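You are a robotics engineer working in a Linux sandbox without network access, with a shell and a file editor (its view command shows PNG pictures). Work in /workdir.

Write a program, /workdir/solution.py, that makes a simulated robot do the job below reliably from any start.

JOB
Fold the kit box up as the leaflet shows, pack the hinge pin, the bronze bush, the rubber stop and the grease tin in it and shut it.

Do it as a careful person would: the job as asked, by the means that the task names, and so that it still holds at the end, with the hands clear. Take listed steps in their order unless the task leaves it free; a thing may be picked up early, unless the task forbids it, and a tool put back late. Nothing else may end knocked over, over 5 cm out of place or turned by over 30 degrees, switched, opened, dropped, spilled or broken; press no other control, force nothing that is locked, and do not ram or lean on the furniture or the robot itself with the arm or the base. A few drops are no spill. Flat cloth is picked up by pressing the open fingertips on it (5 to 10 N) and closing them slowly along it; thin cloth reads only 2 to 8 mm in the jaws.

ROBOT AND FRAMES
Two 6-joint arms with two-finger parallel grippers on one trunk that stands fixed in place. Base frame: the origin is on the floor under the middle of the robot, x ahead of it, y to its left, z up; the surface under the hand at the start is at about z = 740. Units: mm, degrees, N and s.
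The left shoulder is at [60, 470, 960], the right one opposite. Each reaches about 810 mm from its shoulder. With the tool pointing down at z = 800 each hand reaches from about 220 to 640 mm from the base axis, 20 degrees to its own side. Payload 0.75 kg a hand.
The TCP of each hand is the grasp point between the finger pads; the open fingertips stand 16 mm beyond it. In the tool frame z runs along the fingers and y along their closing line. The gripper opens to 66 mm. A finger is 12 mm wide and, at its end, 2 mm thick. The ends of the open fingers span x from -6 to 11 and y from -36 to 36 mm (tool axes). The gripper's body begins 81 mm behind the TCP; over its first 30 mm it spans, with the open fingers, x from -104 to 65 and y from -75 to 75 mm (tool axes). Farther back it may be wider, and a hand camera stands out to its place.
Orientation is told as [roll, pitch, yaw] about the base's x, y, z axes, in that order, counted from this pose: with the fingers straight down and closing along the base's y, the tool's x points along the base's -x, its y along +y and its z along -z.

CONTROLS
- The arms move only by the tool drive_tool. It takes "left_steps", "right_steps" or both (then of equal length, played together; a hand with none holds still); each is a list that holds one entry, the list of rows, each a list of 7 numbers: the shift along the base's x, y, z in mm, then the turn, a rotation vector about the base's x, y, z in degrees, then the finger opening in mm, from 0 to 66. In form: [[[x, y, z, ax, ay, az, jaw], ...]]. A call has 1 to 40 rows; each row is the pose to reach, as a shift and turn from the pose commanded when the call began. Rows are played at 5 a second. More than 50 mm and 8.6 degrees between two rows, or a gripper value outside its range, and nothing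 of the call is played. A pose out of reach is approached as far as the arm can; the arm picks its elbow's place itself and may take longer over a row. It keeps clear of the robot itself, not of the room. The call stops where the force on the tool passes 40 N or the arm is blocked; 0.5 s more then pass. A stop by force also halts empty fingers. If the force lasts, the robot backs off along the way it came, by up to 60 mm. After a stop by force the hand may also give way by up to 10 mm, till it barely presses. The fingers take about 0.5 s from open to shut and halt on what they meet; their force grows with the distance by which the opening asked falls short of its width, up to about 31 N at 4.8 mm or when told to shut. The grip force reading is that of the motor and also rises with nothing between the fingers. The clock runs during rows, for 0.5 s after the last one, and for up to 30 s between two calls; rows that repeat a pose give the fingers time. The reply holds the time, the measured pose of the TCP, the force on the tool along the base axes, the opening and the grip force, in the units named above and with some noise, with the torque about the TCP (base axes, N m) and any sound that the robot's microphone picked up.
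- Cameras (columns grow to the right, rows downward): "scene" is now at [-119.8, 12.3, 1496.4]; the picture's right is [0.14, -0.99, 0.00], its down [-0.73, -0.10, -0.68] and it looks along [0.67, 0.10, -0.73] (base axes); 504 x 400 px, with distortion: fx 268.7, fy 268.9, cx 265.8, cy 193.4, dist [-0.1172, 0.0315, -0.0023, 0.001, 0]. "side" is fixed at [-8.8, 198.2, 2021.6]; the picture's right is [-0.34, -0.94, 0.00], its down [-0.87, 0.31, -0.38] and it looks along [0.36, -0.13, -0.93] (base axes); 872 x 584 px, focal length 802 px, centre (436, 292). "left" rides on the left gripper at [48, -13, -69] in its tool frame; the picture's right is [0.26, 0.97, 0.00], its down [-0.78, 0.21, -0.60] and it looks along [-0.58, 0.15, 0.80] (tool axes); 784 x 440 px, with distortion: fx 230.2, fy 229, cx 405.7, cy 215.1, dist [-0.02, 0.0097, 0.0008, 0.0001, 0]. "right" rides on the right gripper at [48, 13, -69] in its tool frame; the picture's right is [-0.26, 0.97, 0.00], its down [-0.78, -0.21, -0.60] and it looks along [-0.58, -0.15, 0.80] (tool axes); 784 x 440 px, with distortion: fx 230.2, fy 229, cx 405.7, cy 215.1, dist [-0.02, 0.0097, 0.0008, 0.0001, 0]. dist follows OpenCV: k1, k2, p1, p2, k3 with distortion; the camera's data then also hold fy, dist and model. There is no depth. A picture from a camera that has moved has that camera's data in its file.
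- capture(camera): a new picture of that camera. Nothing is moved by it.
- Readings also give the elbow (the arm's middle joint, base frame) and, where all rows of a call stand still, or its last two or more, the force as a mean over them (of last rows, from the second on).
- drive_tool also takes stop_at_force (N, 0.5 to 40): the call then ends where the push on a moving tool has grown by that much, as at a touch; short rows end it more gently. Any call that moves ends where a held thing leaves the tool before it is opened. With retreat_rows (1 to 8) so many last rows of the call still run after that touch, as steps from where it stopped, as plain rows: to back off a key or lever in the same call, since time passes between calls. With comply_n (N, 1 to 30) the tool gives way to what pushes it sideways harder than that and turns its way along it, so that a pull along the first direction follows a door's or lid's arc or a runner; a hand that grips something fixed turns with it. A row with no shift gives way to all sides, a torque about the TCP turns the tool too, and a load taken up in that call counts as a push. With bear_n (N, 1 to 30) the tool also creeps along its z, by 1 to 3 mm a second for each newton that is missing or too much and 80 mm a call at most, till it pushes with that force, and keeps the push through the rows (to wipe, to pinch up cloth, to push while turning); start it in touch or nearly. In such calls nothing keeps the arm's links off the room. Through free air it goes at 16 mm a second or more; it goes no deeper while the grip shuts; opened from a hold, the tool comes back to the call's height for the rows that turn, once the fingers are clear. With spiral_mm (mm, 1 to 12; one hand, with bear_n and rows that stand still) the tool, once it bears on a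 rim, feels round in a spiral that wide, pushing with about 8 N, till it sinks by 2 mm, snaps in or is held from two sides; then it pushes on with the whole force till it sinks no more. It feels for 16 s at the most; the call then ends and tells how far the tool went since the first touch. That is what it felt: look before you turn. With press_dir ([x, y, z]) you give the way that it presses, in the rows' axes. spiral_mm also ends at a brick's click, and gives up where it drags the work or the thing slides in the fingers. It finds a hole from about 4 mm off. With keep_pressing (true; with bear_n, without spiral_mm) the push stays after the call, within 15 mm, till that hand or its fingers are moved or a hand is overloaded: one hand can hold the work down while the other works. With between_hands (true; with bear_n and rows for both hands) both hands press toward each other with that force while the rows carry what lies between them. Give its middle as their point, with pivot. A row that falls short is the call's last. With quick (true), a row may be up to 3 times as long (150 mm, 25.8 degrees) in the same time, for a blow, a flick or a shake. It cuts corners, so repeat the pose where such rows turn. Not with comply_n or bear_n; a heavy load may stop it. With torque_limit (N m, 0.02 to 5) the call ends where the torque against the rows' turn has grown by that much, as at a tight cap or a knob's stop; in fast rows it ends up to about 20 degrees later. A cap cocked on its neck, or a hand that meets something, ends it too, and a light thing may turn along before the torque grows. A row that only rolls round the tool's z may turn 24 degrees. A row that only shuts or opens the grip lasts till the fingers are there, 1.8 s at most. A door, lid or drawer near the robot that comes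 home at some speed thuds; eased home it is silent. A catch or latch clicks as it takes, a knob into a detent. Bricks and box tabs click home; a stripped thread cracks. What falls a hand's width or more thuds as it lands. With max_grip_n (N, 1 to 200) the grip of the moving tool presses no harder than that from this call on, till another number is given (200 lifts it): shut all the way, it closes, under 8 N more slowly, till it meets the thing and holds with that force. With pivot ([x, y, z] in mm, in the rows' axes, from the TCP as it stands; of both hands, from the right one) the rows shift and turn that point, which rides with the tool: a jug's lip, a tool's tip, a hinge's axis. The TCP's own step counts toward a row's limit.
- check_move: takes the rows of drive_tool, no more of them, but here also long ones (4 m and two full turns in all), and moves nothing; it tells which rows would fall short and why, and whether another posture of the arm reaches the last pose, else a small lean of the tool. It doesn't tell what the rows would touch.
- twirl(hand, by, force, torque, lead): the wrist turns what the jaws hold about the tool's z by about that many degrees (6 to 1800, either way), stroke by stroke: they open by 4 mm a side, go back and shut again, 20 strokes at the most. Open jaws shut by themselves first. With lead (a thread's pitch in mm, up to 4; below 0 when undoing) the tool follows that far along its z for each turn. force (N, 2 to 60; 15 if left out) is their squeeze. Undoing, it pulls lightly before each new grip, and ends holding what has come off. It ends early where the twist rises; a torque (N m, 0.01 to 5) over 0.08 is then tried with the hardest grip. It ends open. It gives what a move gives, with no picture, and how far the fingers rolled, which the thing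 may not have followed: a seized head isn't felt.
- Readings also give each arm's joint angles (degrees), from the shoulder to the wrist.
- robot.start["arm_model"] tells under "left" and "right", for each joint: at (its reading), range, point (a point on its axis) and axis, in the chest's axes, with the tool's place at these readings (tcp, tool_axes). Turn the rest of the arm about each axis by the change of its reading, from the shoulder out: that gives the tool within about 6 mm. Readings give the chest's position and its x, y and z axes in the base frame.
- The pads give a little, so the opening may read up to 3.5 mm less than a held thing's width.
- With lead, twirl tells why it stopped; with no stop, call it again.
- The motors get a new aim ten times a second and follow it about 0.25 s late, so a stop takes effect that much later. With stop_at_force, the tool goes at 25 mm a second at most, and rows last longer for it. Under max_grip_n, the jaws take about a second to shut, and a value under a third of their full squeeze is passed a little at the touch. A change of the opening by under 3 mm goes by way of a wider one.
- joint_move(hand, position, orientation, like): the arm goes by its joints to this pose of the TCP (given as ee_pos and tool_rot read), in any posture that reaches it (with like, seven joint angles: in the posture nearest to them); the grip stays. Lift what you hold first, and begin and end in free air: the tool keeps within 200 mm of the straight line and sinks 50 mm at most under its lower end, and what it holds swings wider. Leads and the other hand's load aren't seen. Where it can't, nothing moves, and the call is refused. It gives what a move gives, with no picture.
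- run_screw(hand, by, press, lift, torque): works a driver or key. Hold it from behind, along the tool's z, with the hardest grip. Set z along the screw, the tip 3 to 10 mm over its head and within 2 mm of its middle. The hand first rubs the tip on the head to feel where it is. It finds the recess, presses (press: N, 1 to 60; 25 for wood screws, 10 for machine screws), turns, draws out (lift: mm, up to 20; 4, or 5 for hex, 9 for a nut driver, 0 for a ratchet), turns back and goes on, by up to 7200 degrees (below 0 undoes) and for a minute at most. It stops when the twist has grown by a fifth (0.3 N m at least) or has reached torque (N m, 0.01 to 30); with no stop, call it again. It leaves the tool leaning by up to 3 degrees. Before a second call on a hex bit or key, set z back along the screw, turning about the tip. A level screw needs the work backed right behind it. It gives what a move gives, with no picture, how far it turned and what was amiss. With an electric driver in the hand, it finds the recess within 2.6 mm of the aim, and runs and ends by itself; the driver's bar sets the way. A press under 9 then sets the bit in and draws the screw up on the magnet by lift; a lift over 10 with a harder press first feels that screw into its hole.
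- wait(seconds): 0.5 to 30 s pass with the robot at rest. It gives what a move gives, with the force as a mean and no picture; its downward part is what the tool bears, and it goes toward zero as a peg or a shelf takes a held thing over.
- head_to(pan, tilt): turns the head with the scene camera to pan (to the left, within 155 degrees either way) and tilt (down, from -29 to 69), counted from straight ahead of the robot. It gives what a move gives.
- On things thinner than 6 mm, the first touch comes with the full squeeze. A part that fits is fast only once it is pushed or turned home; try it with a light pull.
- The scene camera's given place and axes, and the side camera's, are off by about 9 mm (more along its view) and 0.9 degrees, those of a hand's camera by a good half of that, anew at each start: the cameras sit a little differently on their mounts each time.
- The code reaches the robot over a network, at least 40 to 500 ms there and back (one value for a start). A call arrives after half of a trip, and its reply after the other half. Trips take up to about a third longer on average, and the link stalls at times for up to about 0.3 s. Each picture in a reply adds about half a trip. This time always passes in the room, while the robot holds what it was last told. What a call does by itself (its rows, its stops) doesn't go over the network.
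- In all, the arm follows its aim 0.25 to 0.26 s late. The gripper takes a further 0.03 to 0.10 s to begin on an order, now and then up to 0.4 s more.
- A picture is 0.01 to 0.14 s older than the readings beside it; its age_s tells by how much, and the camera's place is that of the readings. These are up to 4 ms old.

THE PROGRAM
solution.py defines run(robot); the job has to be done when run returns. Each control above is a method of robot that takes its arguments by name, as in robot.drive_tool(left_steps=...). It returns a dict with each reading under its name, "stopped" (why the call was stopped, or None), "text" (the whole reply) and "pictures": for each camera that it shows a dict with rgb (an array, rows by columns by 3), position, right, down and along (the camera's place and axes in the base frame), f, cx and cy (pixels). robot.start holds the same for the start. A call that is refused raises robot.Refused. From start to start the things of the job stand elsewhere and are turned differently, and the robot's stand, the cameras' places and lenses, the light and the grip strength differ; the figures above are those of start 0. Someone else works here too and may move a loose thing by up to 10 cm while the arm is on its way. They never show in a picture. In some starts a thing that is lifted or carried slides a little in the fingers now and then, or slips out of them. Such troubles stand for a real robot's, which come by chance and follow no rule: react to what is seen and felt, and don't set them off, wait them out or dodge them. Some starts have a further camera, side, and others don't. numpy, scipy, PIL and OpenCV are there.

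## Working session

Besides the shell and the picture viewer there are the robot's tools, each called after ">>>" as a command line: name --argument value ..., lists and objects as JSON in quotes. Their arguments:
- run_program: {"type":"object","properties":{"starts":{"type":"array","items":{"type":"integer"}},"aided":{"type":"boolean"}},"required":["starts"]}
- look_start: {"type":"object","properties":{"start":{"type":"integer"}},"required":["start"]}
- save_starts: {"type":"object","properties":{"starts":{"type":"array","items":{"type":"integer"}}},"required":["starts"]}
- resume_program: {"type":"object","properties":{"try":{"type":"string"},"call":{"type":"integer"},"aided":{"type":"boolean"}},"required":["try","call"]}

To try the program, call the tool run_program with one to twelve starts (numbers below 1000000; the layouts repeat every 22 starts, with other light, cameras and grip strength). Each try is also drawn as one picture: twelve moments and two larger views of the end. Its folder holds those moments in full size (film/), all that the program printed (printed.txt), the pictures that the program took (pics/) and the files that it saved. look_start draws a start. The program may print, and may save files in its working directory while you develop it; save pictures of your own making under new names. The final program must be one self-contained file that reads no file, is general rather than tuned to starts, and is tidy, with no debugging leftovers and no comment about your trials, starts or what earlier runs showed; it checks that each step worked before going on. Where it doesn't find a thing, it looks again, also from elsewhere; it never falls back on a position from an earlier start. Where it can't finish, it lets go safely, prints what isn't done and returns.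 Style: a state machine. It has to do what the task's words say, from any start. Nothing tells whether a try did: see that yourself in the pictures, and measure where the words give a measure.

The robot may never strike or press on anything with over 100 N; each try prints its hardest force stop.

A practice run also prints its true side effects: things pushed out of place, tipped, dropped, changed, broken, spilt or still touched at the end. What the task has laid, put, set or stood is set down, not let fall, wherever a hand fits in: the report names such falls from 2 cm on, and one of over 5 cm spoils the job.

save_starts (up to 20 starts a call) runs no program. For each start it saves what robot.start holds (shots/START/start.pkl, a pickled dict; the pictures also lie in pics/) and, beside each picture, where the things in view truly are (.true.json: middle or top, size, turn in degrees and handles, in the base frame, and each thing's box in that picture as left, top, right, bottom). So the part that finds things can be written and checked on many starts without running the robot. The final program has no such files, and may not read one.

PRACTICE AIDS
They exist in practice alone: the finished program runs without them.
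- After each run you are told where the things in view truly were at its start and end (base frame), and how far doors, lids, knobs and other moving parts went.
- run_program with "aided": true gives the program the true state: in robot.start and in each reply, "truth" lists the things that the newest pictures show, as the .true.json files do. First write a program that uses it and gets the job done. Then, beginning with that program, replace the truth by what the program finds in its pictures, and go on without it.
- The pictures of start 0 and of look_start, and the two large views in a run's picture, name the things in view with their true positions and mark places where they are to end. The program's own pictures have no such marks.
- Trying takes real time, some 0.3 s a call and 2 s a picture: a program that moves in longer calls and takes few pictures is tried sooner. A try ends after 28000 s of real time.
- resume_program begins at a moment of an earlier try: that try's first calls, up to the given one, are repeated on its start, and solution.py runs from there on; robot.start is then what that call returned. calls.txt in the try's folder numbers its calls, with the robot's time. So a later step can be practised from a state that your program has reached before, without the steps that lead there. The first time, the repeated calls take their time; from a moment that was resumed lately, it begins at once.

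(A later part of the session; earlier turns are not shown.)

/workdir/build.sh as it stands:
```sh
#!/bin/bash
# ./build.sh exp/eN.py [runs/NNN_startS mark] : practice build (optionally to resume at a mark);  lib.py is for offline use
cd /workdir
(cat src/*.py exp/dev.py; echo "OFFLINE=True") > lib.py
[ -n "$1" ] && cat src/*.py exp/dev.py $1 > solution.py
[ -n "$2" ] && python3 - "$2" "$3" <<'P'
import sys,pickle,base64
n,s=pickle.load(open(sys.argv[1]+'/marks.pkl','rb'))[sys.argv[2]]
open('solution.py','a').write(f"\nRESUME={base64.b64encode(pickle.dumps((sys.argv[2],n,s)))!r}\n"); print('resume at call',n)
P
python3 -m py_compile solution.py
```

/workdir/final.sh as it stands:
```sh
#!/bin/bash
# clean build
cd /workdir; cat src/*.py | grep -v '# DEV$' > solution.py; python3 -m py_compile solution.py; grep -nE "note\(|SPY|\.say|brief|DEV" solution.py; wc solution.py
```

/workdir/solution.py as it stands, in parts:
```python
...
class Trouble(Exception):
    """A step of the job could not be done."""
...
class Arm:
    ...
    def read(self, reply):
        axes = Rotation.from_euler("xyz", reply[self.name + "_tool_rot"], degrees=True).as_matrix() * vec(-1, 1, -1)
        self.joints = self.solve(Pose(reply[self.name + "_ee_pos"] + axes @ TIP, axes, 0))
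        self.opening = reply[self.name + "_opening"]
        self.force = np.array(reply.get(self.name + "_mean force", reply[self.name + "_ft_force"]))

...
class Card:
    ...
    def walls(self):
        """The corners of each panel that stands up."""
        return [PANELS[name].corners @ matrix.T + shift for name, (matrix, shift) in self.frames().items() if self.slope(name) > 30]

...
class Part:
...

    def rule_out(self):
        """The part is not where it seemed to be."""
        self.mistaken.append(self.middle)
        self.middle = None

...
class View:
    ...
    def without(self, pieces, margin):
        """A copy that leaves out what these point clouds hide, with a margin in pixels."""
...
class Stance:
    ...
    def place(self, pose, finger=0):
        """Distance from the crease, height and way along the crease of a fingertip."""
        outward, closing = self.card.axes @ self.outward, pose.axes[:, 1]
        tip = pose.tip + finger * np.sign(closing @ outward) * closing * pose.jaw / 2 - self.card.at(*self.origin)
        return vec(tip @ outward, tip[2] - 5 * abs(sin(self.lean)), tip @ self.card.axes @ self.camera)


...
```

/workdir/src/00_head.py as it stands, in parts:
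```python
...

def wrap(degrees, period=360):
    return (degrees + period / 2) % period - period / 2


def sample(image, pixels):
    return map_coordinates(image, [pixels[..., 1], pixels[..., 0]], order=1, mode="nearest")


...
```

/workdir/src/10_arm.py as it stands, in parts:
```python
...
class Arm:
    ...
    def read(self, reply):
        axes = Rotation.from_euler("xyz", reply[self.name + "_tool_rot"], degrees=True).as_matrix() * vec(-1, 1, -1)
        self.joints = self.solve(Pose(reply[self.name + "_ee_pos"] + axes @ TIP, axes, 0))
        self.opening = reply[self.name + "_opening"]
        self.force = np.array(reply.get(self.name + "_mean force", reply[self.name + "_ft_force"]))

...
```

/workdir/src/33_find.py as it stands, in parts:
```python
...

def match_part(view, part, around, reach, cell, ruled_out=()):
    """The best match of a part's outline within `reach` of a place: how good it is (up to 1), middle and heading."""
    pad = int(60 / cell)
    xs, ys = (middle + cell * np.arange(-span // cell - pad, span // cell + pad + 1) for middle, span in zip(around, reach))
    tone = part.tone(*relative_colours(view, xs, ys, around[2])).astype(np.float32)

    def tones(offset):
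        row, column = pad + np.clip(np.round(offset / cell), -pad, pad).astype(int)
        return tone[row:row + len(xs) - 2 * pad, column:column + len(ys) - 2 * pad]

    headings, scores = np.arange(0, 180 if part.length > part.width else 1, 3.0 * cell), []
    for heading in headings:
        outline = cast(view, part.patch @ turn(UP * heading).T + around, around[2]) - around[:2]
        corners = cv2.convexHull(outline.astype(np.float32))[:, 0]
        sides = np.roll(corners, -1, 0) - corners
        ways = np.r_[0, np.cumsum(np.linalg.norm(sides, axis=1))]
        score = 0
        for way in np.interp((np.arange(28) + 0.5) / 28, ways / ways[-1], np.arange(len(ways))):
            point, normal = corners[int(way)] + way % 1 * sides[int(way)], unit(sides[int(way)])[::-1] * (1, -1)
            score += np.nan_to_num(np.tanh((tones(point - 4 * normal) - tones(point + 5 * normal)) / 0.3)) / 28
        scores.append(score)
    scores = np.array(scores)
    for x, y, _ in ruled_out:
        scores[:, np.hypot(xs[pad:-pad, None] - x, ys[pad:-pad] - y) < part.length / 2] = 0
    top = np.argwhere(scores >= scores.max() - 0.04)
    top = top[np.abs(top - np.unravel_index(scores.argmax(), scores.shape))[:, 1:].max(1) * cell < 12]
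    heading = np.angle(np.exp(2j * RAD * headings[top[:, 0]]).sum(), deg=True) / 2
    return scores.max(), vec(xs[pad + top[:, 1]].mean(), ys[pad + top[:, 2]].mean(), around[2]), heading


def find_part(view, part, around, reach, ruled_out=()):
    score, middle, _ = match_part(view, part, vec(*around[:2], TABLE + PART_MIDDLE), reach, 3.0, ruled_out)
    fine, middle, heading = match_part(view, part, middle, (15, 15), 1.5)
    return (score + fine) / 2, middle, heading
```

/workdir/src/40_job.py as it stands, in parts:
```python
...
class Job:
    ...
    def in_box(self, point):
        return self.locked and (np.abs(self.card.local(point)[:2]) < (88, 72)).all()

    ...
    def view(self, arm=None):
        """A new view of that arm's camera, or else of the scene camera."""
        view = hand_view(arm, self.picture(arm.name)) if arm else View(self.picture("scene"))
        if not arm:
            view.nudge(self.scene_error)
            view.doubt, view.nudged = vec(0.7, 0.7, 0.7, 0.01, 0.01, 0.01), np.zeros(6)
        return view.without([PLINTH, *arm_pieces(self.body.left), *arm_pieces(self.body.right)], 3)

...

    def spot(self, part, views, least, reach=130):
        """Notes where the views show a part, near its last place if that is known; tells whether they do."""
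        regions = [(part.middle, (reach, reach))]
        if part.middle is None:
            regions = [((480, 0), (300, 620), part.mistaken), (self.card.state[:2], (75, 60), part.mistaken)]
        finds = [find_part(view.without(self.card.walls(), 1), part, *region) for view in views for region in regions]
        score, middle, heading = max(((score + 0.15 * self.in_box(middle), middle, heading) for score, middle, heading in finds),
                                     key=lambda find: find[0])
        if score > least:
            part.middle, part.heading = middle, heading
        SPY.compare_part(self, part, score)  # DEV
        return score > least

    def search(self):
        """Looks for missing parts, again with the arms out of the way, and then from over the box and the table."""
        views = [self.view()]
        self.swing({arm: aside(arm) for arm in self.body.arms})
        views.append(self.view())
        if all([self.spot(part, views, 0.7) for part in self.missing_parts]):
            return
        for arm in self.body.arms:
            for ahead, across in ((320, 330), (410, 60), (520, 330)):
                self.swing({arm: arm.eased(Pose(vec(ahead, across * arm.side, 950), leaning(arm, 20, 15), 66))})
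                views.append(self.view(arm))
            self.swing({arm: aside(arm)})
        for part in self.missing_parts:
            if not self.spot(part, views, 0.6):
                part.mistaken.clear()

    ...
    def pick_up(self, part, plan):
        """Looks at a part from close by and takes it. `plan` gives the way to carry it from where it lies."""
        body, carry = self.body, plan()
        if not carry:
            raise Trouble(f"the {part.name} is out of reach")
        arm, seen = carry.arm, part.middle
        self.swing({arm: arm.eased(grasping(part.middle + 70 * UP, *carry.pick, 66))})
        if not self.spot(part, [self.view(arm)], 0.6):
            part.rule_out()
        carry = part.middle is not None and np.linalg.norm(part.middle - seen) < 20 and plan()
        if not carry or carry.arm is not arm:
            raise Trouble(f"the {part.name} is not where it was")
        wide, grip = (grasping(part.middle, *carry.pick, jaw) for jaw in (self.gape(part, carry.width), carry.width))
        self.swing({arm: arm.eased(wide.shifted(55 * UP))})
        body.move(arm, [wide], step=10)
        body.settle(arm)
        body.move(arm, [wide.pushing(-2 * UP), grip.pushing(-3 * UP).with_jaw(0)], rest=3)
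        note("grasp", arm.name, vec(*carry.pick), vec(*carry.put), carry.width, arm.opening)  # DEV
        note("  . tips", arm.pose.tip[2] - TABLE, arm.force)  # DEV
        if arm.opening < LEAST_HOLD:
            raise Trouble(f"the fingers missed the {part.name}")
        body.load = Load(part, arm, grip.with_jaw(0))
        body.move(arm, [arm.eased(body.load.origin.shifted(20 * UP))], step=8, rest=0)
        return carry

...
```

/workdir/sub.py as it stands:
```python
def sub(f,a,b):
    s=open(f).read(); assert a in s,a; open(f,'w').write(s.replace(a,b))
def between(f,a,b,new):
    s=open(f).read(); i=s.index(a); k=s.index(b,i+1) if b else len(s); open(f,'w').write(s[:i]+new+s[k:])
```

```bash
cd /workdir && cat src/30_sight.py src/32_track.py src/35_moves.py
```

```text
# ---------------------------------------------------------------- seeing

FINGER_OUTLINE = (((14.6, 11.45, -10), (9.3, 0.4, 16)), ((9.3, 0, 16), (-1, 0, 16)), ((-1, 0, 16), (-13.05, 3.1, -20)))


class View:
    """A picture with its camera, whose place can be corrected."""

    def __init__(self, picture):
        self.picture = picture
        self.eye = np.array(picture["position"], float)
        axes = np.stack([picture[k] for k in ("right", "down", "along")], 1)
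        self.axes = Rotation.from_matrix(axes).as_matrix()
        self.doubt, self.nudged = vec(1, 1, 1, 0.2, 0.2, 0.2), np.zeros(6)
        self.rgb = cv2.GaussianBlur(np.asarray(picture["rgb"], np.float32), (0, 0), 0.7)
        self.light = self.rgb.mean(2)
        self.tan = self.rgb[..., 0] - self.rgb[..., 2]
        self.hue = self.tan / (self.light + 10)
        self.hidden = np.zeros(self.light.shape, np.float32)

    def nudge(self, by):
        self.eye, self.axes, self.nudged = self.eye + by[:3], turn(by[3:]) @ self.axes, self.nudged + by

    def without(self, pieces, margin):
        """A copy that leaves out what these point clouds hide, with a margin in pixels."""
        view, hidden = copy(self), np.zeros_like(self.hidden)
        for piece in pieces:
            pixels = self.project(piece[(piece - self.eye) @ self.axes[:, 2] > 5])
            if len(pixels) and np.linalg.norm(piece - self.eye, axis=1).min() > 16:
                cv2.fillConvexPoly(hidden, cv2.convexHull(pixels.round().astype(np.int32)), 1)
        view.hidden = self.hidden + cv2.dilate(hidden, np.ones((2 * margin + 1,) * 2))
        return view

    def project(self, points):
        c = self.picture
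        local = (points - self.eye) @ self.axes
        depth = np.maximum(local[..., 2], 0.35 * np.hypot(local[..., 0], local[..., 1]) + 1e-6)
        x, y = local[..., 0] / depth, local[..., 1] / depth
        k1, k2, p1, p2, k3 = c.get("dist", np.zeros(5))
        r = x * x + y * y
        bulge = 1 + r * (k1 + r * (k2 + r * k3))
        x, y = x * bulge + 2 * p1 * x * y + p2 * (r + 2 * x * x), y * bulge + p1 * (r + 2 * y * y) + 2 * p2 * x * y
        return np.stack([c["cx"] + c["f"] * x, c["cy"] + c.get("fy", c["f"]) * y], -1)

    def shows(self, pixels):
        return ((pixels > 2) & (pixels < vec(*self.light.shape[::-1]) - 3)).all(-1) & (sample(self.hidden, pixels) == 0)

    def across(self, points, along, outward):
        """Pixels of edge points and the unit normals of the edges in the picture."""
        pixels = self.project(points)
        tangent = self.project(points + 0.1 * along) - pixels
        normals = unit(tangent[:, ::-1] * vec(1, -1) + 1e-12)
        sense = ((self.project(points + 0.1 * outward) - pixels) * normals).sum(1)
        return pixels, normals * np.where(sense < 0, -1, 1)[:, None]

    def slopes(self, points, normals):
        """Pixels across each edge per mm that its point moves, and per unit that the camera is nudged."""
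        pixels = self.project(points)
        per_mm = np.stack([((self.project(points + 0.1 * e) - pixels) * normals).sum(1) * 10 for e in np.eye(3)], 1)
        return per_mm, -np.hstack([per_mm, np.cross(points - self.eye, per_mm) * RAD])

    def from_above(self, xs, ys, height):
        """The picture laid on a level plane, rows along x; also which cells it shows."""
        grid = np.stack(np.broadcast_arrays(xs[:, None], ys[None, :], height), -1)
        pixels = self.project(grid).astype(np.float32)
        return cv2.remap(self.rgb, pixels[..., 0], pixels[..., 1], cv2.INTER_LINEAR), self.shows(pixels)


def peaks(response, offsets, weight=1.0):
    """Sub-pixel offset and height of the best peak in each row."""
    inner = response[:, 1:-1]
    tops = (inner >= response[:, :-2]) & (inner >= response[:, 2:])
    score = (response * weight)[:, 1:-1] * tops
    best, rows = score.argmax(1) + 1, np.arange(len(response))
    a, b, c = response[rows, best - 1], response[rows, best], response[rows, best + 1]
    shift = np.clip(0.5 * (a - c) / (a - 2 * b + c - 1e-9), -1, 1)
    return offsets[best] + shift * (offsets[1] - offsets[0]), score.max(1)


def fit_flat(view, card, doubt, reaches):
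    """Moves the camera until the flat card's outline fits. Gives the fit's information matrix or None."""
    points, outward, _ = card.edges()
    beside = np.isfinite(card.hits(view.eye, points + 6 * outward)).any(0)
    points, outward = points[~beside], outward[~beside]
    points[:, 2] += np.where(((view.eye - points) * outward).sum(1) > 0, -HALF, HALF)
    along = np.cross(UP, outward)
    pixels, normals = view.across(points, along, outward)
    shown = view.shows(pixels)
    if shown.sum() < 40:
        return None
    lit = cv2.erode(view.light, np.ones((5, 5))) > 0.22 * np.percentile(view.light, 85)
    hue, axes = np.where(lit, cv2.blur(view.hue, (3, 3)), np.nan), view.axes

    def contrast(tilt):
        view.axes = turn(tilt) @ axes
        moved = view.project(points[shown])
        return np.nansum(np.clip(sample(hue, moved - 6 * normals[shown]) - sample(hue, moved + 6 * normals[shown]), -0.5, 0.5))

    tilt = max((axes @ vec(a, b, 0) for a, b in product(range(-6, 7), repeat=2)), key=contrast)
    view.axes = axes
    view.nudge(np.r_[0, 0, 0, tilt])
    for reach in reaches:
        pixels, normals = view.across(points, along, outward)
        offsets = np.arange(-reach - 3, reach + 3.1, 0.5)
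        line = pixels[:, None] + normals[:, None] * offsets[:, None]
        tan, light, tint = (sample(image, line) for image in (view.tan, view.light, view.hue))
        plain = (tint[:, :-12] - tint[:, 12:] > 0.25) & (light[:, 12:] > 0.25 * light[:, :-12])
        found, strength = peaks(tan[:, 5:-7] - tan[:, 7:-5], offsets[6:-6], plain)
        good = view.shows(pixels) & (strength > 4)
        if good.sum() < 40:
            return None
        slope, step, scale = view.slopes(points[good], normals[good])[1], np.zeros(6), reach
        for _ in range(6):
            weight = 1 / (1 + ((found[good] - slope @ step) / scale) ** 2)
            information = slope.T @ (slope * weight[:, None])
            step = np.linalg.solve(information + np.diag(doubt ** -2), slope.T @ (weight * found[good]) - view.nudged / doubt ** 2)
            scale = max(0.6, reach / 8, scale / 2)
        view.nudge(step)
    close = np.abs(found[good] - slope @ step) < 0.8
    return information if close.sum() > max(40, 0.7 * good.sum()) else None


def fit_mount(arm, pictures):
    """Shift and turn of the hand camera on its mount, from the open fingers in its pictures; with information."""
    view = View(dict(pictures[0], rgb=np.mean([p["rgb"] for p in pictures], 0)))
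    view.eye, view.axes = arm.mount
    points, along = [], []
    for s in (1, -1):
        for ends in FINGER_OUTLINE:
            a, b = (np.array(ends) + vec(0, 33, 0)) * vec(1, s, 1)
            points += [a + (b - a) * part for part in np.linspace(0.15, 0.85, 9)]
            along += [unit(b - a) * s] * 9
    points, along = np.array(points), np.array(along)
    outward = np.cross(unit(points - view.eye), along)
    normals = view.across(points, along, outward)[1]
    shifts = np.stack(np.meshgrid(*[np.arange(-18, 18.1, 1.2)] * 3), -1).reshape(-1, 1, 3)
    pixels, shade = view.project(points - shifts), np.log(np.clip(view.light, 10, 80))
    total = np.r_[shifts[(sample(shade, pixels + 4 * normals) - sample(shade, pixels - 4 * normals)).sum(1).argmax(), 0], 0, 0, 0]
    view.nudge(total)
    prior = vec(4, 4, 5, 0.3, 0.3, 0.3) ** -2
    for reach in (8, 5, 3, 3):
        pixels, normals = view.across(points, along, outward)
        offsets = np.arange(-reach - 1, reach + 1.1, 0.5)
        light = sample(view.light, pixels[:, None] + normals[:, None] * offsets[:, None])
        found = peaks(light[:, 4:] - light[:, :-4], offsets[2:-2])[0]
        slope, step = view.slopes(points, normals)[1], np.zeros(6)
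        for scale in (reach, 2, 1):
            weight = 1 / (1 + ((found - slope @ step) / scale) ** 2)
            information = slope.T @ (slope * weight[:, None]) + np.diag(prior)
            step = np.linalg.solve(information, slope.T @ (weight * found) - prior * total)
        view.nudge(step)
        total += step
    return total, information


def hand_view(arm, picture):
    """The view of a hand camera, placed as well as the arm's errors are known."""
    view = View(picture)
    axes = view.axes @ Rotation.from_matrix(arm.mount[1]).as_matrix().T
    view.joints = arm.solve(Pose(view.eye + axes @ (TIP - arm.mount[0]), axes, 0))
    tcp, true_axes = arm.chain(arm.true_joints(view.joints))[2:]
    view.eye = tcp + true_axes @ (arm.mount[0] + arm.mount_error[:3])
    view.axes = true_axes @ turn(arm.mount_error[3:]) @ axes.T @ view.axes
    return view


ERROR_DOUBT = vec(1, 1, 1, 2, 2, 2, 0.01, 0.2, 0.2, 0.25, 0.25, 0.25, 0.01, 0.1, 0.15, 0.5, 0.5, 0.5)


def calibrate(arms, pictures, card):
    """Finds both arms' errors and the card's place from hand pictures of the flat card.

    Gives the number of pictures that fitted for each arm."""
    size = 24 * len(arms) + 3
    fixed, pull, rows, counts = np.zeros((size, size)), np.zeros(size), [], []
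    fixed[-3:, -3:] = np.diag(vec(20, 20, 3) ** -2)
    for index, arm in enumerate(arms):
        joints, mount = slice(24 * index, 24 * index + 18), slice(24 * index + 18, 24 * index + 24)
        fixed[joints, joints] = np.diag(ERROR_DOUBT ** -2)
        pull[joints] = -arm.errors / ERROR_DOUBT ** 2
        arm.mount_error, fixed[mount, mount] = fit_mount(arm, pictures[arm])
        counts.append(0)
        for picture in pictures[arm]:
            view = hand_view(arm, picture)
            eye, axes = view.eye, view.axes
            information = fit_flat(view, card, vec(15, 15, 15, 3, 3, 3), (20, 10, 5, 3, 3))
            if information is None:
                continue
            points, spins, _, tool = arm.chain(arm.true_joints(view.joints))
            slope = np.zeros((6, size))
            slope[:, joints] = np.vstack([np.cross(spins, eye - points).T * RAD, spins.T]) @ arm.error_basis(view.joints)
            slope[:, mount] = np.kron(np.eye(2), tool)
            slope[0, -3] = slope[1, -2] = -1
            slope[:, -1] = -np.r_[np.cross(UP, eye - card.at(0, 0, 0)) * RAD, UP]
            spread = np.linalg.inv(information + 1e-4 * np.eye(6)) + np.diag(vec(0.7, 0.7, 0.5, 0.15, 0.15, 0.15) ** 2)
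            rows.append((slope, np.r_[view.eye - eye, rotvec(view.axes @ axes.T)], np.linalg.inv(spread)))
            counts[-1] += 1
    trust = np.ones(len(rows))
    for _ in range(5):
        found = np.linalg.solve(fixed + sum(t * a.T @ w @ a for t, (a, _, w) in zip(trust, rows)),
                                pull + sum(t * a.T @ w @ b for t, (a, b, w) in zip(trust, rows)))
        trust = [1 / (1 + (a @ found - b) @ w @ (a @ found - b) / 20) for a, b, w in rows]
    for a, b, w in rows: note("cal", (a @ found - b).round(1), round((a @ found - b) @ w @ (a @ found - b), 1))  # DEV
    for index, arm in enumerate(arms):
        arm.errors = arm.errors + found[24 * index:24 * index + 18]
        arm.mount_error = arm.mount_error + found[24 * index + 18:24 * index + 24]
    card.state[:3] += found[-3:]
    return counts


# ---------------------------------------------------------------- following the card

EDGE_PARENT = np.array([list(PANELS).index(panel.parent or "floor") for panel in PANELS.values()])[EDGE_OWNER]
Sighting = namedtuple("Sighting", "card evidence sure")


def dot(a, b):
    return (a * b).sum(-1)


def brightness(normals):
    """Logarithm of the light that card facing these ways gets from above."""
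    return np.log(np.interp(normals[:, 2], (-1, 0, 1), (0.15, 0.35, 1)))


class Contours:
    """The card's edges that a view should show, each against the table or against lighter or darker card."""

    def __init__(self, view, card):
        points, outward, faces = card.edges()
        sight, along = unit(points - view.eye), np.cross(faces, outward)
        inside_seen = dot(faces, sight) < 0
        faces = (faces * np.where(inside_seen, 1, -1)[:, None])[np.searchsorted(EDGE_OWNER, np.arange(len(PANELS)))]
        beside = unit(np.cross(along, sight))
        beside *= np.sign(dot(beside, outward))[:, None]
        beyond = card.hits(view.eye, np.vstack([points + by * beside for by in (-3, 1, 5)]))
        inner, close, outer = np.where(np.isfinite(beyond).any(0), beyond.argmin(0), -1).reshape(3, -1)
        face, cut, behind = brightness(faces[inner]), brightness(outward) - 0.3, brightness(faces[outer])
        far_rim = (dot(outward, sight) < 0) & ((outer < 0) | (np.abs(cut - behind) > np.abs(cut - face)))
        ridge = EDGE_CREASED & (outer == EDGE_PARENT)
        points = points + HALF * np.select([ridge[:, None], EDGE_CREASED[:, None], far_rim[:, None]],
                                           [faces[inner] + faces[outer], 1.3 * beside, -faces[inner]], faces[inner])
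        pixels, normals = view.across(points, along, beside)
        shown = ((inner == EDGE_OWNER) | (EDGE_CREASED & (inner == EDGE_PARENT))) & (close == outer)
        shown &= (outer < 0) | ((np.abs(face - behind) > 0.4) & np.where(ridge, ~inside_seen, beyond.min(0)[-len(points):] > 0))
        shown &= view.shows(pixels)
        self.view, self.owner, self.points = view, EDGE_OWNER[shown], points[shown]
        self.pixels, self.normals = pixels[shown], normals[shown]
        self.sense = np.where(outer < 0, 0, np.sign(face - behind))[shown, None]
        shadowed = (outer >= 0) & (outward[:, 2] < -0.7)
        spacing = np.linalg.norm(view.project(points + 4 * along) - pixels, axis=1)
        self.weight = (np.minimum(1, spacing / 3) * np.where(shadowed, 0.3, 1))[shown]

    def profiles(self, offsets, apart):
        """Across each edge: the contrast between samples `apart` places apart, and a value that falls at the edge."""
        line = self.pixels[:, None] + self.normals[:, None] * offsets[:, None]
        tan, light = sample(self.view.tan, line), sample(self.view.light, line) + 10
        inside, outside = light[:, :-apart], light[:, apart:]
        against_table = tan[:, :-apart] / inside - tan[:, apart:] / np.maximum(inside, outside)
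        return np.where(self.sense, self.sense * np.log(inside / outside), against_table), np.where(self.sense, self.sense * light, tan)

    def support(self):
        """From 0 to 1, how plainly the picture shows each edge."""
        return np.clip(self.profiles(vec(-2.5, -1.2, 2.5, 1.2), 2)[0] / vec(0.4, 0.3), 0, 1).mean(1)

    def offsets(self, reach):
        """Pixels from each edge to where the picture has it, and the weight of that find."""
        offsets = np.arange(-reach - 2, reach + 2.1, 0.5)
        contrast, value = self.profiles(offsets, 8)
        found, strength = peaks(value[:, 3:-5] - value[:, 5:-3], offsets[4:-4], (contrast > 0.2) / (1 + (offsets[4:-4] / reach) ** 2))
        return found, self.weight * (strength > 2)


def evidence(views, card, expected=0.45):
    """For each view and panel, by how much the support for its edges exceeds what is `expected`."""
    return np.array([np.bincount(contours.owner, contours.weight * (contours.support() - expected), len(PANELS))
                     for contours in (Contours(view, card) for view in views)])


def refine(views, card, reaches):
    """Fits the card's place, its free creases and slightly also the cameras to the edges found within `reaches` mm."""
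    size, start = len(card.state), card.state.copy()
    doubt = np.r_[15, 15, 3, [4 if card.is_free(crease) else 1e-6 for crease in CREASES], np.concatenate([view.doubt for view in views])]
    for reach in reaches:
        slopes, found, weights, spans = [], [], [], []
        for index, view in enumerate(views):
            contours = Contours(view, card)
            span = max(2, round(reach * view.picture["f"] / np.linalg.norm(card.at(0, 0, 0) - view.eye)))
            per_mm, per_nudge = view.slopes(contours.points, contours.normals)
            slope = np.zeros((len(per_mm), len(doubt)))
            slope[:, :size] = dot(card.motions(contours.points, contours.owner), per_mm).T
            slope[:, size + 6 * index:][:, :6] = per_nudge
            for column, values in zip((slopes, found, weights, spans), (slope, *contours.offsets(span), [span] * len(slope))):
                column.append(values)
        slope, found, weight, span = map(np.concatenate, (slopes, found, weights, spans))
        moved, step = np.concatenate([card.state - start] + [view.nudged for view in views]), np.zeros(len(doubt))
        for scale in (1, 0.5, 0.3, 0.3):
            weighted = slope.T * weight / (1 + ((found - slope @ step) / (scale * span)) ** 2) ** 2
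            step = np.linalg.solve(weighted @ slope + np.diag(doubt ** -2), weighted @ found - moved / doubt ** 2)
        card.state += step[:size] * (doubt[:size] > 1)
        for view, nudge in zip(views, step[size:].reshape(-1, 6)):
            view.nudge(nudge)


def scan(views, card, crease):
    """The card with this crease at the angle that the views bear out best."""
    angles = np.r_[card[crease], -62 if "ear" in crease else 2:125:4.0]
    options = [card.folded({crease: angle}) for angle in angles]
    options = options[:1] + [option for option in options[1:] if option.edges()[0][:, 2].min() > TABLE - 2]
    return max(options, key=lambda option: evidence(views, option).sum() - min(4, abs(option[crease] - card[crease]) / 5))


def track(views, guess):
    """The card as the views show it, starting from a guess."""
    card = guess.folded()
    for view in views:
        view.nudge(-view.nudged)
    refine(views, card, (16, 8, 4, 2))
    for _ in range(2):
        fitted = card.state
        for index, crease in enumerate(CREASES, 1):
            if guess.is_free(crease) and np.minimum(evidence(views, card, 0.7)[:, index], 0).sum() < -2:
                card = scan(views, card, crease)
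        if (card.state == fitted).all():
            break
        refine(views, card, (4, 2))
    return Sighting(card, evidence(views, card).sum(), evidence(views, card, 0.75).sum() > 0)


# ---------------------------------------------------------------- folding moves

CREASE_TORQUE = 1.0
U, V = vec(1, 0, 0), vec(0, 1, 0)


def ray(degrees):
    return vec(cos(degrees), sin(degrees))


class Stance:
    """Poses of a hand whose fingers close across a crease, told by distance from the crease and height.

    `camera` is the hand camera's side in card coordinates; the fingers point `lean` degrees away from it."""

    def __init__(self, card, panel, along, camera, lean):
        self.card, self.panel, self.camera, self.lean = card, PANELS[panel], camera, lean
        self.origin, self.outward = self.panel.crease + along * np.abs(self.panel.axis), self.panel.way

    def pose(self, out, height, roll=0, jaw=66, finger=0, along=0, push=(0, 0)):
        """`finger` is 1 to place the outer fingertip, -1 the inner one. A roll above 0 lowers the outer finger."""
        outward, camera = self.card.axes @ self.outward, self.card.axes @ self.camera
        down = -UP * cos(roll) - outward * sin(roll)
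        tip = self.card.at(*self.origin) + out * outward + (max(height, 1) + 5 * abs(sin(self.lean))) * UP + along * camera
        return Pose(tip - finger * jaw / 2 * (outward * cos(roll) - UP * sin(roll)),
                    tool_axes(down * cos(self.lean) - camera * sin(self.lean), camera), jaw, push[0] * outward + push[1] * UP)

    def place(self, pose, finger=0):
        """Distance from the crease, height and way along the crease of a fingertip."""
        outward, closing = self.card.axes @ self.outward, pose.axes[:, 1]
        tip = pose.tip + finger * np.sign(closing @ outward) * closing * pose.jaw / 2 - self.card.at(*self.origin)
        return vec(tip @ outward, tip[2] - 5 * abs(sin(self.lean)), tip @ self.card.axes @ self.camera)


def pressing(card, u, v, heading, tilt, spin):
    """Shut fingers on the card, the hand leaning toward `heading` (0: away from the robot, 90: toward the lid)."""
    frame = turn(UP * heading) @ turn([0, tilt, 0]) @ turn(UP * spin)
    return Pose(card.at(u, v, 4 + 5 * sin(tilt) * abs(cos(spin))), tool_axes(card.axes @ -frame[:, 2], card.axes @ frame[:, 0]), 0)


def grasping(middle, heading, lean, roll, jaw):
    """Fingers on both sides of a part's middle, closing across `heading`, their ends just over what it lies on."""
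    frame = turn(UP * heading) @ turn([roll, 0, 0]) @ turn([0, lean, 0])
    height = 4 + 5 * abs(sin(lean)) + jaw / 2 * abs(sin(roll)) - PART_MIDDLE
    return Pose(middle + frame[:, 2] * height / frame[2, 2], tool_axes(-frame[:, 2], frame[:, 0]), jaw)


def fold_path(stance, angles, roll):
    """The outer finger carries the panel's free edge round its crease."""
    panel, poses = stance.panel, []
    for angle in angles:
        bite = np.interp(angle, (25, 80, 110), (12, 15, 11))
        tip = vec(0, HALF) + panel.depth * ray(angle) + HALF * ray(angle - 90) - bite * ray(max(angle, 85 - roll))
        force = CREASE_TORQUE * panel.width * min(1, (angle - 20) / 90) / (panel.depth - bite)
        poses.append(stance.pose(*tip, roll, 66, 1, push=force * ray(angle + 90)))
    return poses


def ear_path(stance, first, last):
    """The outer fingertip sweeps an ear round its crease, low down, so that the side wall hardly gives way."""
    poses = [stance.pose(np.interp(first, (-45, -15), (58, 44)), 16, 3, 66, 1, np.interp(first, (-45, -15), (29, 36)))]
    for angle in (min(first, -15), -15, 5, 25, 45, 70, 95, 120, 140, last, last):
        out, along = vec(1, 0) + 44 * ray(90 + angle) + (2 + 5 * sin(angle)) * ray(angle)
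        pose = stance.pose(out, 16, np.interp(angle, (30, 120), (3, -14)), np.interp(angle, (0, 45, 95, 140), (62, 36, 26, 0)), 1, along)
        poses.append(pose.pushing(-1.2 * stance.card.axes @ (stance.outward * cos(angle) + stance.camera * sin(angle))))
    return poses


def lid_point(back, lid, lever=143):
    return vec(0, HALF) + 49 * ray(back) + lever * ray(back + lid)


def flap_grip(stance, back, lid, flap, pull=0, jaw=0):
    """The fingers clamped on the flap's edge, pulling the lid taut."""
    slope = back + lid + flap
    return stance.pose(*(lid_point(back, lid) + 25 * ray(slope)), 90 - slope, jaw, push=pull * ray(back + lid + 15))


def flap_approach(stance, back, lid, flap):
    """The fingers scoop the flap off the table, or else come at it edge on, and clamp it."""
    grip = flap_grip(stance, back, lid, max(flap, 54 - back - lid))
    if back + lid < 6:
        return [stance.pose(out, height, 36, jaw, 1) for out, height, jaw in ((240, 3, 50), (221, 3, 50), (210, 14, 25))] + [grip]
    return [grip.shifted(-30 * grip.axes[:, 2]).with_jaw(66), grip.with_jaw(66), grip]


def hoist_path(stance, start):
    """The fingers swing the lid up by its flap till the back wall stands."""
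    return [flap_grip(stance, back, 8, flap, 4) for back, flap in ((12, 40), (30, 30), (48, 20), (64, 8), (78, -4), (90, -15))
            if back > min(start, 80)]


def flap_path(stance):
    """They come halfway back down and fold the flap in."""
    return [flap_grip(stance, *row) for row in ((75, 4, 10, 2), (60, 2, 30, 1), (45, 0, 60), (42, 0, 85), (40, 0, 108))]


def lid_push(stance, back, lid, lever=52, push=(0, 0)):
    """The inner fingertip on the lid's back; the outer one is on the back wall once that stands."""
    tip = lid_point(back, lid, lever) + 2 * ray(back + lid - 90)
    span = tip - (2, 36) if back >= 90 else 66 * ray(110)
    return stance.pose(*tip, np.arctan2(span[1], -span[0]) / RAD, min(66, np.linalg.norm(span)), -1, push=push)


def flap_push(stance, lid, flap, push=(0, 0)):
    """The shut fingers, coming from the front wall's side, on the back of the flap."""
    out, height = lid_point(90, lid) + 25 * ray(90 + lid + flap) + 2.5 * ray(lid + flap)
    return stance.pose(-153 - out, height, 55, 0, push=push)


def roll_pose(stance, front, rim, inner, lever, roll, wall=None, push=(0, 0)):
    """The inner finger on the inner wall, `lever` from its crease; the outer one behind a front wall at `wall` degrees."""
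    slope = front + rim + inner
    edge = vec(0, HALF) + 49 * ray(front) + 7 * ray(front + rim) + 45.5 * ray(slope) + HALF * ray(slope - 90)
    tip = edge - (45.5 - lever) * ray(max(slope, 113 - roll))
    jaw = 0 if wall is None else (HALF - (tip - (0, HALF)) @ ray(wall - 90)) / (ray(-roll) @ ray(wall - 90))
    return stance.pose(*tip, roll, jaw, -1, push=push)


def raise_path(stance):
    """The shut fingers get under the inner wall's edge and carry the front wall up."""
    return [stance.pose(112, 2.5, 35, 0), stance.pose(99, 3, 35, 0)] + [
        roll_pose(stance, front, 15, inner, 32, 35, None, (-1.2, lift)) for front, inner, lift in (
            (0, 13, 2), (3, 37, 2), (18, 49, 1), (42, 49, 0), (62, 45, 0), (77, 40, -1), (88, 36, -1))]


def brake_path(stance):
    """The fingers clamp the inner wall and the rim flat and turn them, so that only the rim's crease can fold."""
    return [stance.pose(*(vec(0, HALF) + 46 * ray(front)), roll, 0, push=(0, -down)) for front, roll, down in (
        (48, 35, 0), (45, 20, 5), (38, 10, 8), (30, 0, 8), (22, -10, 8), (15, -20, 8), (12, -28, 8))]


def roll_path(stance):
    """The outer finger stands the front wall up; the inner one rolls the inner wall over and drags it down."""
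    return [stance.pose(*(vec(0, HALF) + 36 * ray(front) + 2 * ray(front - 90)), 35, 66, 1, push=(-inward, 0))
            for front, inward in ((15, 0), (40, 1), (65, 2), (88, 3))] + [
        stance.pose(2, height, roll, jaw, 1, push=(-2, -down)) for height, roll, jaw, down in (
            (36, 35, 38, 2), (33, 25, 36, 5), (29, 15, 33, 6), (21, 7, 32, 4), (15, 0, 27, 2))]


def lock_path(stance):
    """The fingers squeeze the double wall, rock it outward to lift its tabs over the floor and inward to seat them."""
    return [stance.pose(2, height, roll, max(jaw, 9), 1, push=(-1, -down)).with_jaw(jaw) for height, roll, jaw, down in (
        (11, 0, 26, 2), (10, 4, 18, 2), (10, 8, 0, 2), (10, 12, 0, 2), (10, 0, 0, 3), (10, -6, 0, 6), (10, -12, 0, 6))]
```

```bash
cd /workdir && python3 - <<'E'
from sub import *
f='src/40_job.py'
between(f,'    def spot(self','    def search(self','''    def spot(self, part, views, least, reach=130, trust=0):
        """Notes where the views show a part, near its last place if that is known; tells whether they do.

        `trust` is added to the score of a find right at the last place."""
        if part.middle is None:
            regions = [(0, (480, 0), (300, 620), part.mistaken), (0, self.card.state[:2], (75, 60), part.mistaken)]
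        else:
            regions = [(0, part.middle, (reach, reach))] + [(trust, part.middle, (9, 9))] * (trust > 0)
        best = -np.inf
        for view, (bonus, *region) in product([view.without(self.card.walls(), 1) for view in views], regions):
            score, middle, heading = find_part(view, part, *region)
            score += bonus + 0.15 * self.in_box(middle)
            if score > max(best, least):
                part.middle, part.heading = middle, heading
            best = max(best, score)
        SPY.compare_part(self, part, best)  # DEV
        return best > least

''')
sub(f,"if not self.spot(part, [self.view(arm)], 0.6):","if not self.spot(part, [self.view(arm)], 0.6, trust=0.2):")
sub(f,"""            raise Trouble(f"the fingers missed""","""            part.rule_out()
            raise Trouble(f"the fingers missed""")
f='src/33_find.py'
sub(f,"< part.length / 2] = 0","< part.length / 2] -= 0.2")
sub(f,"ruled_out","doubted")
sub(f,'''how good it is (up to 1), middle and heading."""''','''how good it is (up to 1), middle and heading.

    A match counts less at the `doubted` places."""''')
E
sed -i 's/rule_out()/lose()/; s/def rule_out(self)/def lose(self)/' src/*.py; grep -n "lose(" src/*.py; ./build.sh; ./final.sh; python3 - <<'E'
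import ast,re
s=open('/workdir/solution.py').read(); t=ast.parse(s)
names=[n.name for n in ast.walk(t) if isinstance(n,(ast.FunctionDef,ast.ClassDef))]+[x.id for n in t.body if isinstance(n,ast.Assign) for tt in n.targets for x in ast.walk(tt) if isinstance(x,ast.Name)]+[a.asname or a.name for n in t.body if isinstance(n,(ast.Import,ast.ImportFrom)) for a in n.names]
print([n for n in names if len(re.findall(r'\b'+n+r'\b',s))<2])
attrs={n.attr for n in ast.walk(t) if isinstance(n,ast.Attribute) and isinstance(n.ctx,ast.Store)}-{n.attr for n in ast.walk(t) if isinstance(n,ast.Attribute) and isinstance(n.ctx,ast.Load)}
print(attrs)
for f in ast.walk(t):
    if isinstance(f,ast.FunctionDef):
        st={n.id for n in ast.walk(f) if isinstance(n,ast.Name) and isinstance(n.ctx,ast.Store)}|{a.arg for a in f.args.args}; ld={n.id for n in ast.walk(f) if isinstance(n,ast.Name) and isinstance(n.ctx,ast.Load)}
        if st-ld-{'_','self'}: print(f.name,st-ld)
print(max(map(len,s.split('\n'))))
E
```

```text
src/22_parts.py:23:    def lose(self):
src/40_job.py:517:            part.lose()
src/40_job.py:529:            part.lose()
 1930 11600 96067 solution.py
['wrap', '__getitem__', '__setitem__']
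{'force'}
139
```

```bash
cd /workdir && python3 - <<'E'
from sub import *
between('src/00_head.py','def wrap(','def sample(','')
open('exp/dev.py','a').write('def wrap(degrees, period=360): return (degrees + period / 2) % period - period / 2\n')
sub('src/10_arm.py','reply[self.name + "_ft_force"]))','reply[self.name + "_ft_force"]))  # DEV')
sub('src/40_job.py',"""            regions = [(0, part.middle, (reach, reach))] + [(trust, part.middle, (9, 9))] * (trust > 0)
""","""            regions = [(0, part.middle, (reach, reach))]
        if trust:
            regions.append((trust, part.middle, (9, 9)))
""")
E
./build.sh; ./final.sh; cp -r src bak/src_057
```

```text
 1927 11573 95906 solution.py
```

>>> run_program --starts '[44,45,46,47,48,49,50,51,52,53,54,55]'

```text
start 44: the program ran to its end; ended at 1435 s after 726 calls; force stops 0; side effects: none; picture: runs/057_start44/film.png
truly, at the start (base frame, mm): kit box middle [475.0, -29.0, 741.0], turned -8.0 degrees; hinge pin middle [400.0, -307.0, 750.0], turned 39.0 degrees; kit box inside top [476.0, -27.0, 743.0], turned -8.0 degrees; bronze bush middle [646.0, -242.0, 750.0], turned 161.0 degrees; rubber stop middle [330.0, 223.0, 750.0], turned 170.0 degrees; grease tin middle [393.0, 342.0, 750.0], turned 23.0 degrees; kit box left front ear middle [347.0, -115.0, 741.0], turned to -0.0 degrees (shut 90.0, open 0.0); kit box inner wall middle [454.0, -184.0, 741.0], turned to -0.0 degrees (shut 90.0, open 0.0); kit box wall top middle [458.0, -157.0, 741.0], turned to -0.0 degrees (shut 90.0, open 0.0); kit box front wall middle [462.0, -130.0, 741.0], turned to -0.0 degrees (shut 90.0, open 0.0); kit box left side middle [360.0, -14.0, 741.0], turned to 0.0 degrees (shut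 90.0, open 0.0); kit box left back ear middle [374.0, 86.0, 741.0], turned to 0.0 degrees (shut 90.0, open 0.0); kit box right front ear middle [577.0, -146.0, 741.0], turned to -0.0 degrees (shut 90.0, open 0.0); kit box left lid wing middle [397.0, 183.0, 741.0], turned to 0.0 degrees (shut 90.0, open 0.0); kit box right side middle [590.0, -45.0, 741.0], turned to 0.0 degrees (shut 90.0, open 0.0); kit box back wall middle [489.0, 71.0, 741.0], turned to -0.0 degrees (shut 90.0, open 0.0)
truly, at the end (base frame, mm): kit box middle [418.0, -52.0, 741.0], turned -3.0 degrees; hinge pin middle [391.0, -69.0, 753.0], turned -3.0 degrees; kit box inside top [418.0, -50.0, 743.0], turned -3.0 degrees; bronze bush middle [469.0, -82.0, 753.0], turned 114.0 degrees; rubber stop middle [385.0, -29.0, 753.0], turned -104.0 degrees; grease tin middle [455.0, -26.0, 753.0], turned -140.0 degrees; kit box wall top middle [414.0, -125.0, 791.0], turned to 80.1 degrees (shut 90.0, open 0.0); kit box front wall middle [414.0, -129.0, 766.0], turned to 89.5 degrees (shut 90.0, open 0.0); kit box inner wall middle [414.0, -122.0, 768.0], turned to 99.0 degrees (shut 90.0, open 0.0); kit box left front ear middle [352.0, -122.0, 765.0], turned to 89.6 degrees (shut 90.0, open 0.0); kit box lid flap middle [414.0, -117.0, 769.0], turned to 86.5 degrees (shut 90.0, open 0.0); kit box right front ear middle [476.0, -129.0, 766.0], turned to 89.6 degrees (shut 90.0, open 0.0); kit box lid middle [418.0, -45.0, 790.0], turned to 93.2 degrees (shut 90.0, open 0.0); kit box left lid wing middle [333.0, -43.0, 771.0], turned to 96.1 degrees (shut 90.0, open 0.0); kit box left side middle [327.0, -47.0, 766.0], turned to 91.5 degrees (shut 90.0, open 0.0); kit box left back ear middle [359.0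, 24.0, 765.0], turned to 90.3 degrees (shut 90.0, open 0.0)
truly, parts that move: kit box left front ear turns from 90 (shut) to 0 (open) degrees: -0 at the start, -72.6 to 157.9 on the way, 89.6 at the end; kit box inner wall turns from 90 (shut) to 0 (open) degrees: -0 at the start, -0 to 109.2 on the way, 99 at the end; kit box wall top turns from 90 (shut) to 0 (open) degrees: -0 at the start, -0 to 99.1 on the way, 80.1 at the end; kit box front wall turns from 90 (shut) to 0 (open) degrees: -0 at the start, -0.2 to 90.5 on the way, 89.5 at the end; kit box left side turns from 90 (shut) to 0 (open) degrees: 0 at the start, 0 to 159 on the way, 91.5 at the end; kit box left back ear turns from 90 (shut) to 0 (open) degrees: 0 at the start, -72.5 to 165.5 on the way, 90.3 at the end; kit box right front ear turns from 90 (shut) to 0 (open) degrees: -0 at the start, -41.5 to 154.3 on the way, 89.6 at the end; kit box left lid wing turns from 90 (shut) to 0 (open) degrees: 0 at the start, 0 to 161.6 on the way, 96.1 at the end

start 45: the program ran to its end; ended at 1641 s after 738 calls; force stops 0; side effects: none; picture: runs/057_start45/film.png
truly, at the start (base frame, mm): kit box middle [339.0, 95.0, 741.0], turned -179.0 degrees; hinge pin middle [336.0, -328.0, 750.0], turned -95.0 degrees; kit box inside top [339.0, 93.0, 743.0], turned -179.0 degrees; bronze bush middle [517.0, -478.0, 750.0], turned -160.0 degrees; rubber stop middle [550.0, 382.0, 750.0], turned 63.0 degrees; grease tin middle [422.0, 355.0, 750.0], turned 14.0 degrees; kit box wall top middle [337.0, 224.0, 741.0], turned to -0.0 degrees (shut 90.0, open 0.0); kit box front wall middle [337.0, 196.0, 741.0], turned to -0.0 degrees (shut 90.0, open 0.0); kit box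 inner wall middle [336.0, 252.0, 741.0], turned to 0.0 degrees (shut 90.0, open 0.0); kit box lid middle [341.0, -102.0, 741.0], turned to 0.0 degrees (shut 90.0, open 0.0); kit box left front ear middle [453.0, 199.0, 741.0], turned to -0.0 degrees (shut 90.0, open 0.0); kit box lid flap middle [343.0, -194.0, 741.0], turned to 0.0 degrees (shut 90.0, open 0.0); kit box right lid wing middle [236.0, -107.0, 741.0], turned to 0.0 degrees (shut 90.0, open 0.0); kit box right front ear middle [221.0, 196.0, 741.0], turned to -0.0 degrees (shut 90.0, open 0.0); kit box left side middle [455.0, 97.0, 741.0], turned to 0.0 degrees (shut 90.0, open 0.0); kit box left lid wing middle [447.0, -104.0, 741.0], turned to 0.0 degrees (shut 90.0, open 0.0)
truly, at the end (base frame, mm): kit box middle [411.0, 50.0, 741.0], turned 179.0 degrees; hinge pin middle [383.0, 26.0, 753.0], turned -1.0 degrees; kit box inside top [411.0, 49.0, 743.0], turned 179.0 degrees; bronze bush middle [463.0, 18.0, 753.0], turned -139.0 degrees; rubber stop middle [379.0, 82.0, 753.0], turned -81.0 degrees; kit box wall top middle [412.0, 124.0, 791.0], turned to 80.3 degrees (shut 90.0, open 0.0); kit box front wall middle [412.0, 127.0, 766.0], turned to 89.5 degrees (shut 90.0, open 0.0); kit box inner wall middle [412.0, 120.0, 768.0], turned to 98.7 degrees (shut 90.0, open 0.0); kit box right front ear middle [351.0, 125.0, 765.0], turned to 89.6 degrees (shut 90.0, open 0.0); kit box lid flap middle [412.0, 116.0, 768.0], turned to 86.7 degrees (shut 90.0, open 0.0); kit box left front ear middle [475.0, 123.0, 766.0], turned to 89.6 degrees (shut 90.0, open 0.0); kit box lid middle [411.0, 44.0, 790.0], turned to 93.0 degrees (shut 90.0, open 0.0); kit box right lid wing middle [326.0, 48.0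, 771.0], turned to 96.9 degrees (shut 90.0, open 0.0); kit box right side middle [320.0, 52.0, 766.0], turned to 91.3 degrees (shut 90.0, open 0.0); kit box back wall middle [410.0, -27.0, 766.0], turned to 87.7 degrees (shut 90.0, open 0.0); kit box left lid wing middle [496.0, 45.0, 771.0], turned to 96.8 degrees (shut 90.0, open 0.0)
truly, parts that move: kit box wall top turns from 90 (shut) to 0 (open) degrees: -0 at the start, -0 to 97.9 on the way, 80.3 at the end; kit box front wall turns from 90 (shut) to 0 (open) degrees: -0 at the start, -0.2 to 90.5 on the way, 89.5 at the end; kit box inner wall turns from 90 (shut) to 0 (open) degrees: 0 at the start, 0 to 109.9 on the way, 98.7 at the end; kit box lid turns from 90 (shut) to 0 (open) degrees: 0 at the start, -0.3 to 93 on the way, 93 at the end; kit box left front ear turns from 90 (shut) to 0 (open) degrees: -0 at the start, -27.9 to 155.5 on the way, 89.6 at the end; kit box lid flap turns from 90 (shut) to 0 (open) degrees: 0 at the start, -13.6 to 107.7 on the way, 86.7 at the end; kit box right lid wing turns from 90 (shut) to 0 (open) degrees: 0 at the start, 0 to 162 on the way, 96.9 at the end; kit box right front ear turns from 90 (shut) to 0 (open) degrees: -0 at the start, -72.2 to 154.8 on the way, 89.6 at the end

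start 46: the program ran to its end; ended at 1336 s after 723 calls; force stops 0; side effects: none; picture: runs/057_start46/film.png
truly, at the start (base frame, mm): kit box middle [383.0, -41.0, 741.0], turned 164.0 degrees; hinge pin middle [456.0, -492.0, 750.0], turned 55.0 degrees; kit box inside top [383.0, -43.0, 743.0], turned 164.0 degrees; bronze bush middle [521.0, -273.0, 750.0], turned -136.0 degrees; rubber stop middle [490.0, 270.0, 750.0], turned 56.0 degrees; grease tin middle [381.0, 247.0, 750.0], turned 94.0 degrees; kit box back wall middle [355.0, -139.0, 741.0], turned to -0.0 degrees (shut 90.0, open 0.0); kit box lid middle [329.0, -231.0, 741.0], turned to -0.0 degrees (shut 90.0, open 0.0); kit box right front ear middle [299.0, 89.0, 741.0], turned to -0.0 degrees (shut 90.0, open 0.0); kit box right back ear middle [244.0, -107.0, 741.0], turned to 0.0 degrees (shut 90.0, open 0.0); kit box right lid wing middle [227.0, -205.0, 741.0], turned to 0.0 degrees (shut 90.0, open 0.0); kit box wall top middle [418.0, 83.0, 741.0], turned to -0.0 degrees (shut 90.0, open 0.0); kit box inner wall middle [426.0, 109.0, 741.0], turned to -0.0 degrees (shut 90.0, open 0.0); kit box front wall middle [411.0, 56.0, 741.0], turned to -0.0 degrees (shut 90.0, open 0.0); kit box left back ear middle [467.0, -170.0, 741.0], turned to 0.0 degrees (shut 90.0, open 0.0); kit box left lid wing middle [430.0, -263.0, 741.0], turned to 0.0 degrees (shut 90.0, open 0.0)
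truly, at the end (base frame, mm): kit box middle [420.0, 54.0, 741.0], turned 177.0 degrees; hinge pin middle [393.0, 21.0, 753.0], turned 175.0 degrees; kit box inside top [420.0, 52.0, 743.0], turned 177.0 degrees; bronze bush middle [464.0, 22.0, 753.0], turned -160.0 degrees; rubber stop middle [390.0, 77.0, 753.0], turned 96.0 degrees; grease tin middle [463.0, 72.0, 753.0], turned 68.0 degrees; kit box wall top middle [424.0, 127.0, 791.0], turned to 80.2 degrees (shut 90.0, open 0.0); kit box right front ear middle [363.0, 131.0, 765.0], turned to 89.6 degrees (shut 90.0, open 0.0); kit box front wall middle [424.0, 131.0, 766.0], turned to 89.5 degrees (shut 90.0, open 0.0); kit box inner wall middle [424.0, 124.0, 768.0], turned to 98.8 degrees (shut 90.0, open 0.0); kit box lid flap middle [424.0, 119.0, 766.0], turned to 85.4 degrees (shut 90.0, open 0.0); kit box left front ear middle [487.0, 124.0, 766.0], turned to 89.6 degrees (shut 90.0, open 0.0); kit box lid middle [420.0, 47.0, 788.0], turned to 94.3 degrees (shut 90.0, open 0.0); kit box right side middle [330.0, 59.0, 766.0], turned to 91.4 degrees (shut 90.0, open 0.0); kit box right lid wing middle [335.0, 54.0, 769.0], turned to 96.0 degrees (shut 90.0, open 0.0); kit box back wall middle [416.0, -24.0, 766.0], turned to 87.6 degrees (shut 90.0, open 0.0)
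truly, parts that move: kit box back wall turns from 90 (shut) to 0 (open) degrees: -0 at the start, -0.2 to 90.8 on the way, 87.6 at the end; kit box lid turns from 90 (shut) to 0 (open) degrees: -0 at the start, -0.3 to 94.3 on the way, 94.3 at the end; kit box right front ear turns from 90 (shut) to 0 (open) degrees: -0 at the start, -74.1 to 156.3 on the way, 89.6 at the end; kit box right back ear turns from 90 (shut) to 0 (open) degrees: 0 at the start, -74.1 to 165.9 on the way, 90.1 at the end; kit box right lid wing turns from 90 (shut) to 0 (open) degrees: 0 at the start, 0 to 161.5 on the way, 96 at the end; kit box wall top turns from 90 (shut) to 0 (open) degrees: -0 at the start, -0 to 97.9 on the way, 80.2 at the end; kit box inner wall turns from 90 (shut) to 0 (open) degrees: -0 at the start, -0 to 109.5 on the way, 98.8 at the end; kit box front wall turns from 90 (shut) to 0 (open) degrees: -0 at the start, -0.2 to 90.6 on the way, 89.5 at the end

start 47: the program ran to its end; ended at 1363 s after 718 calls; force stops 0; side effects: none; picture: runs/057_start47/film.png
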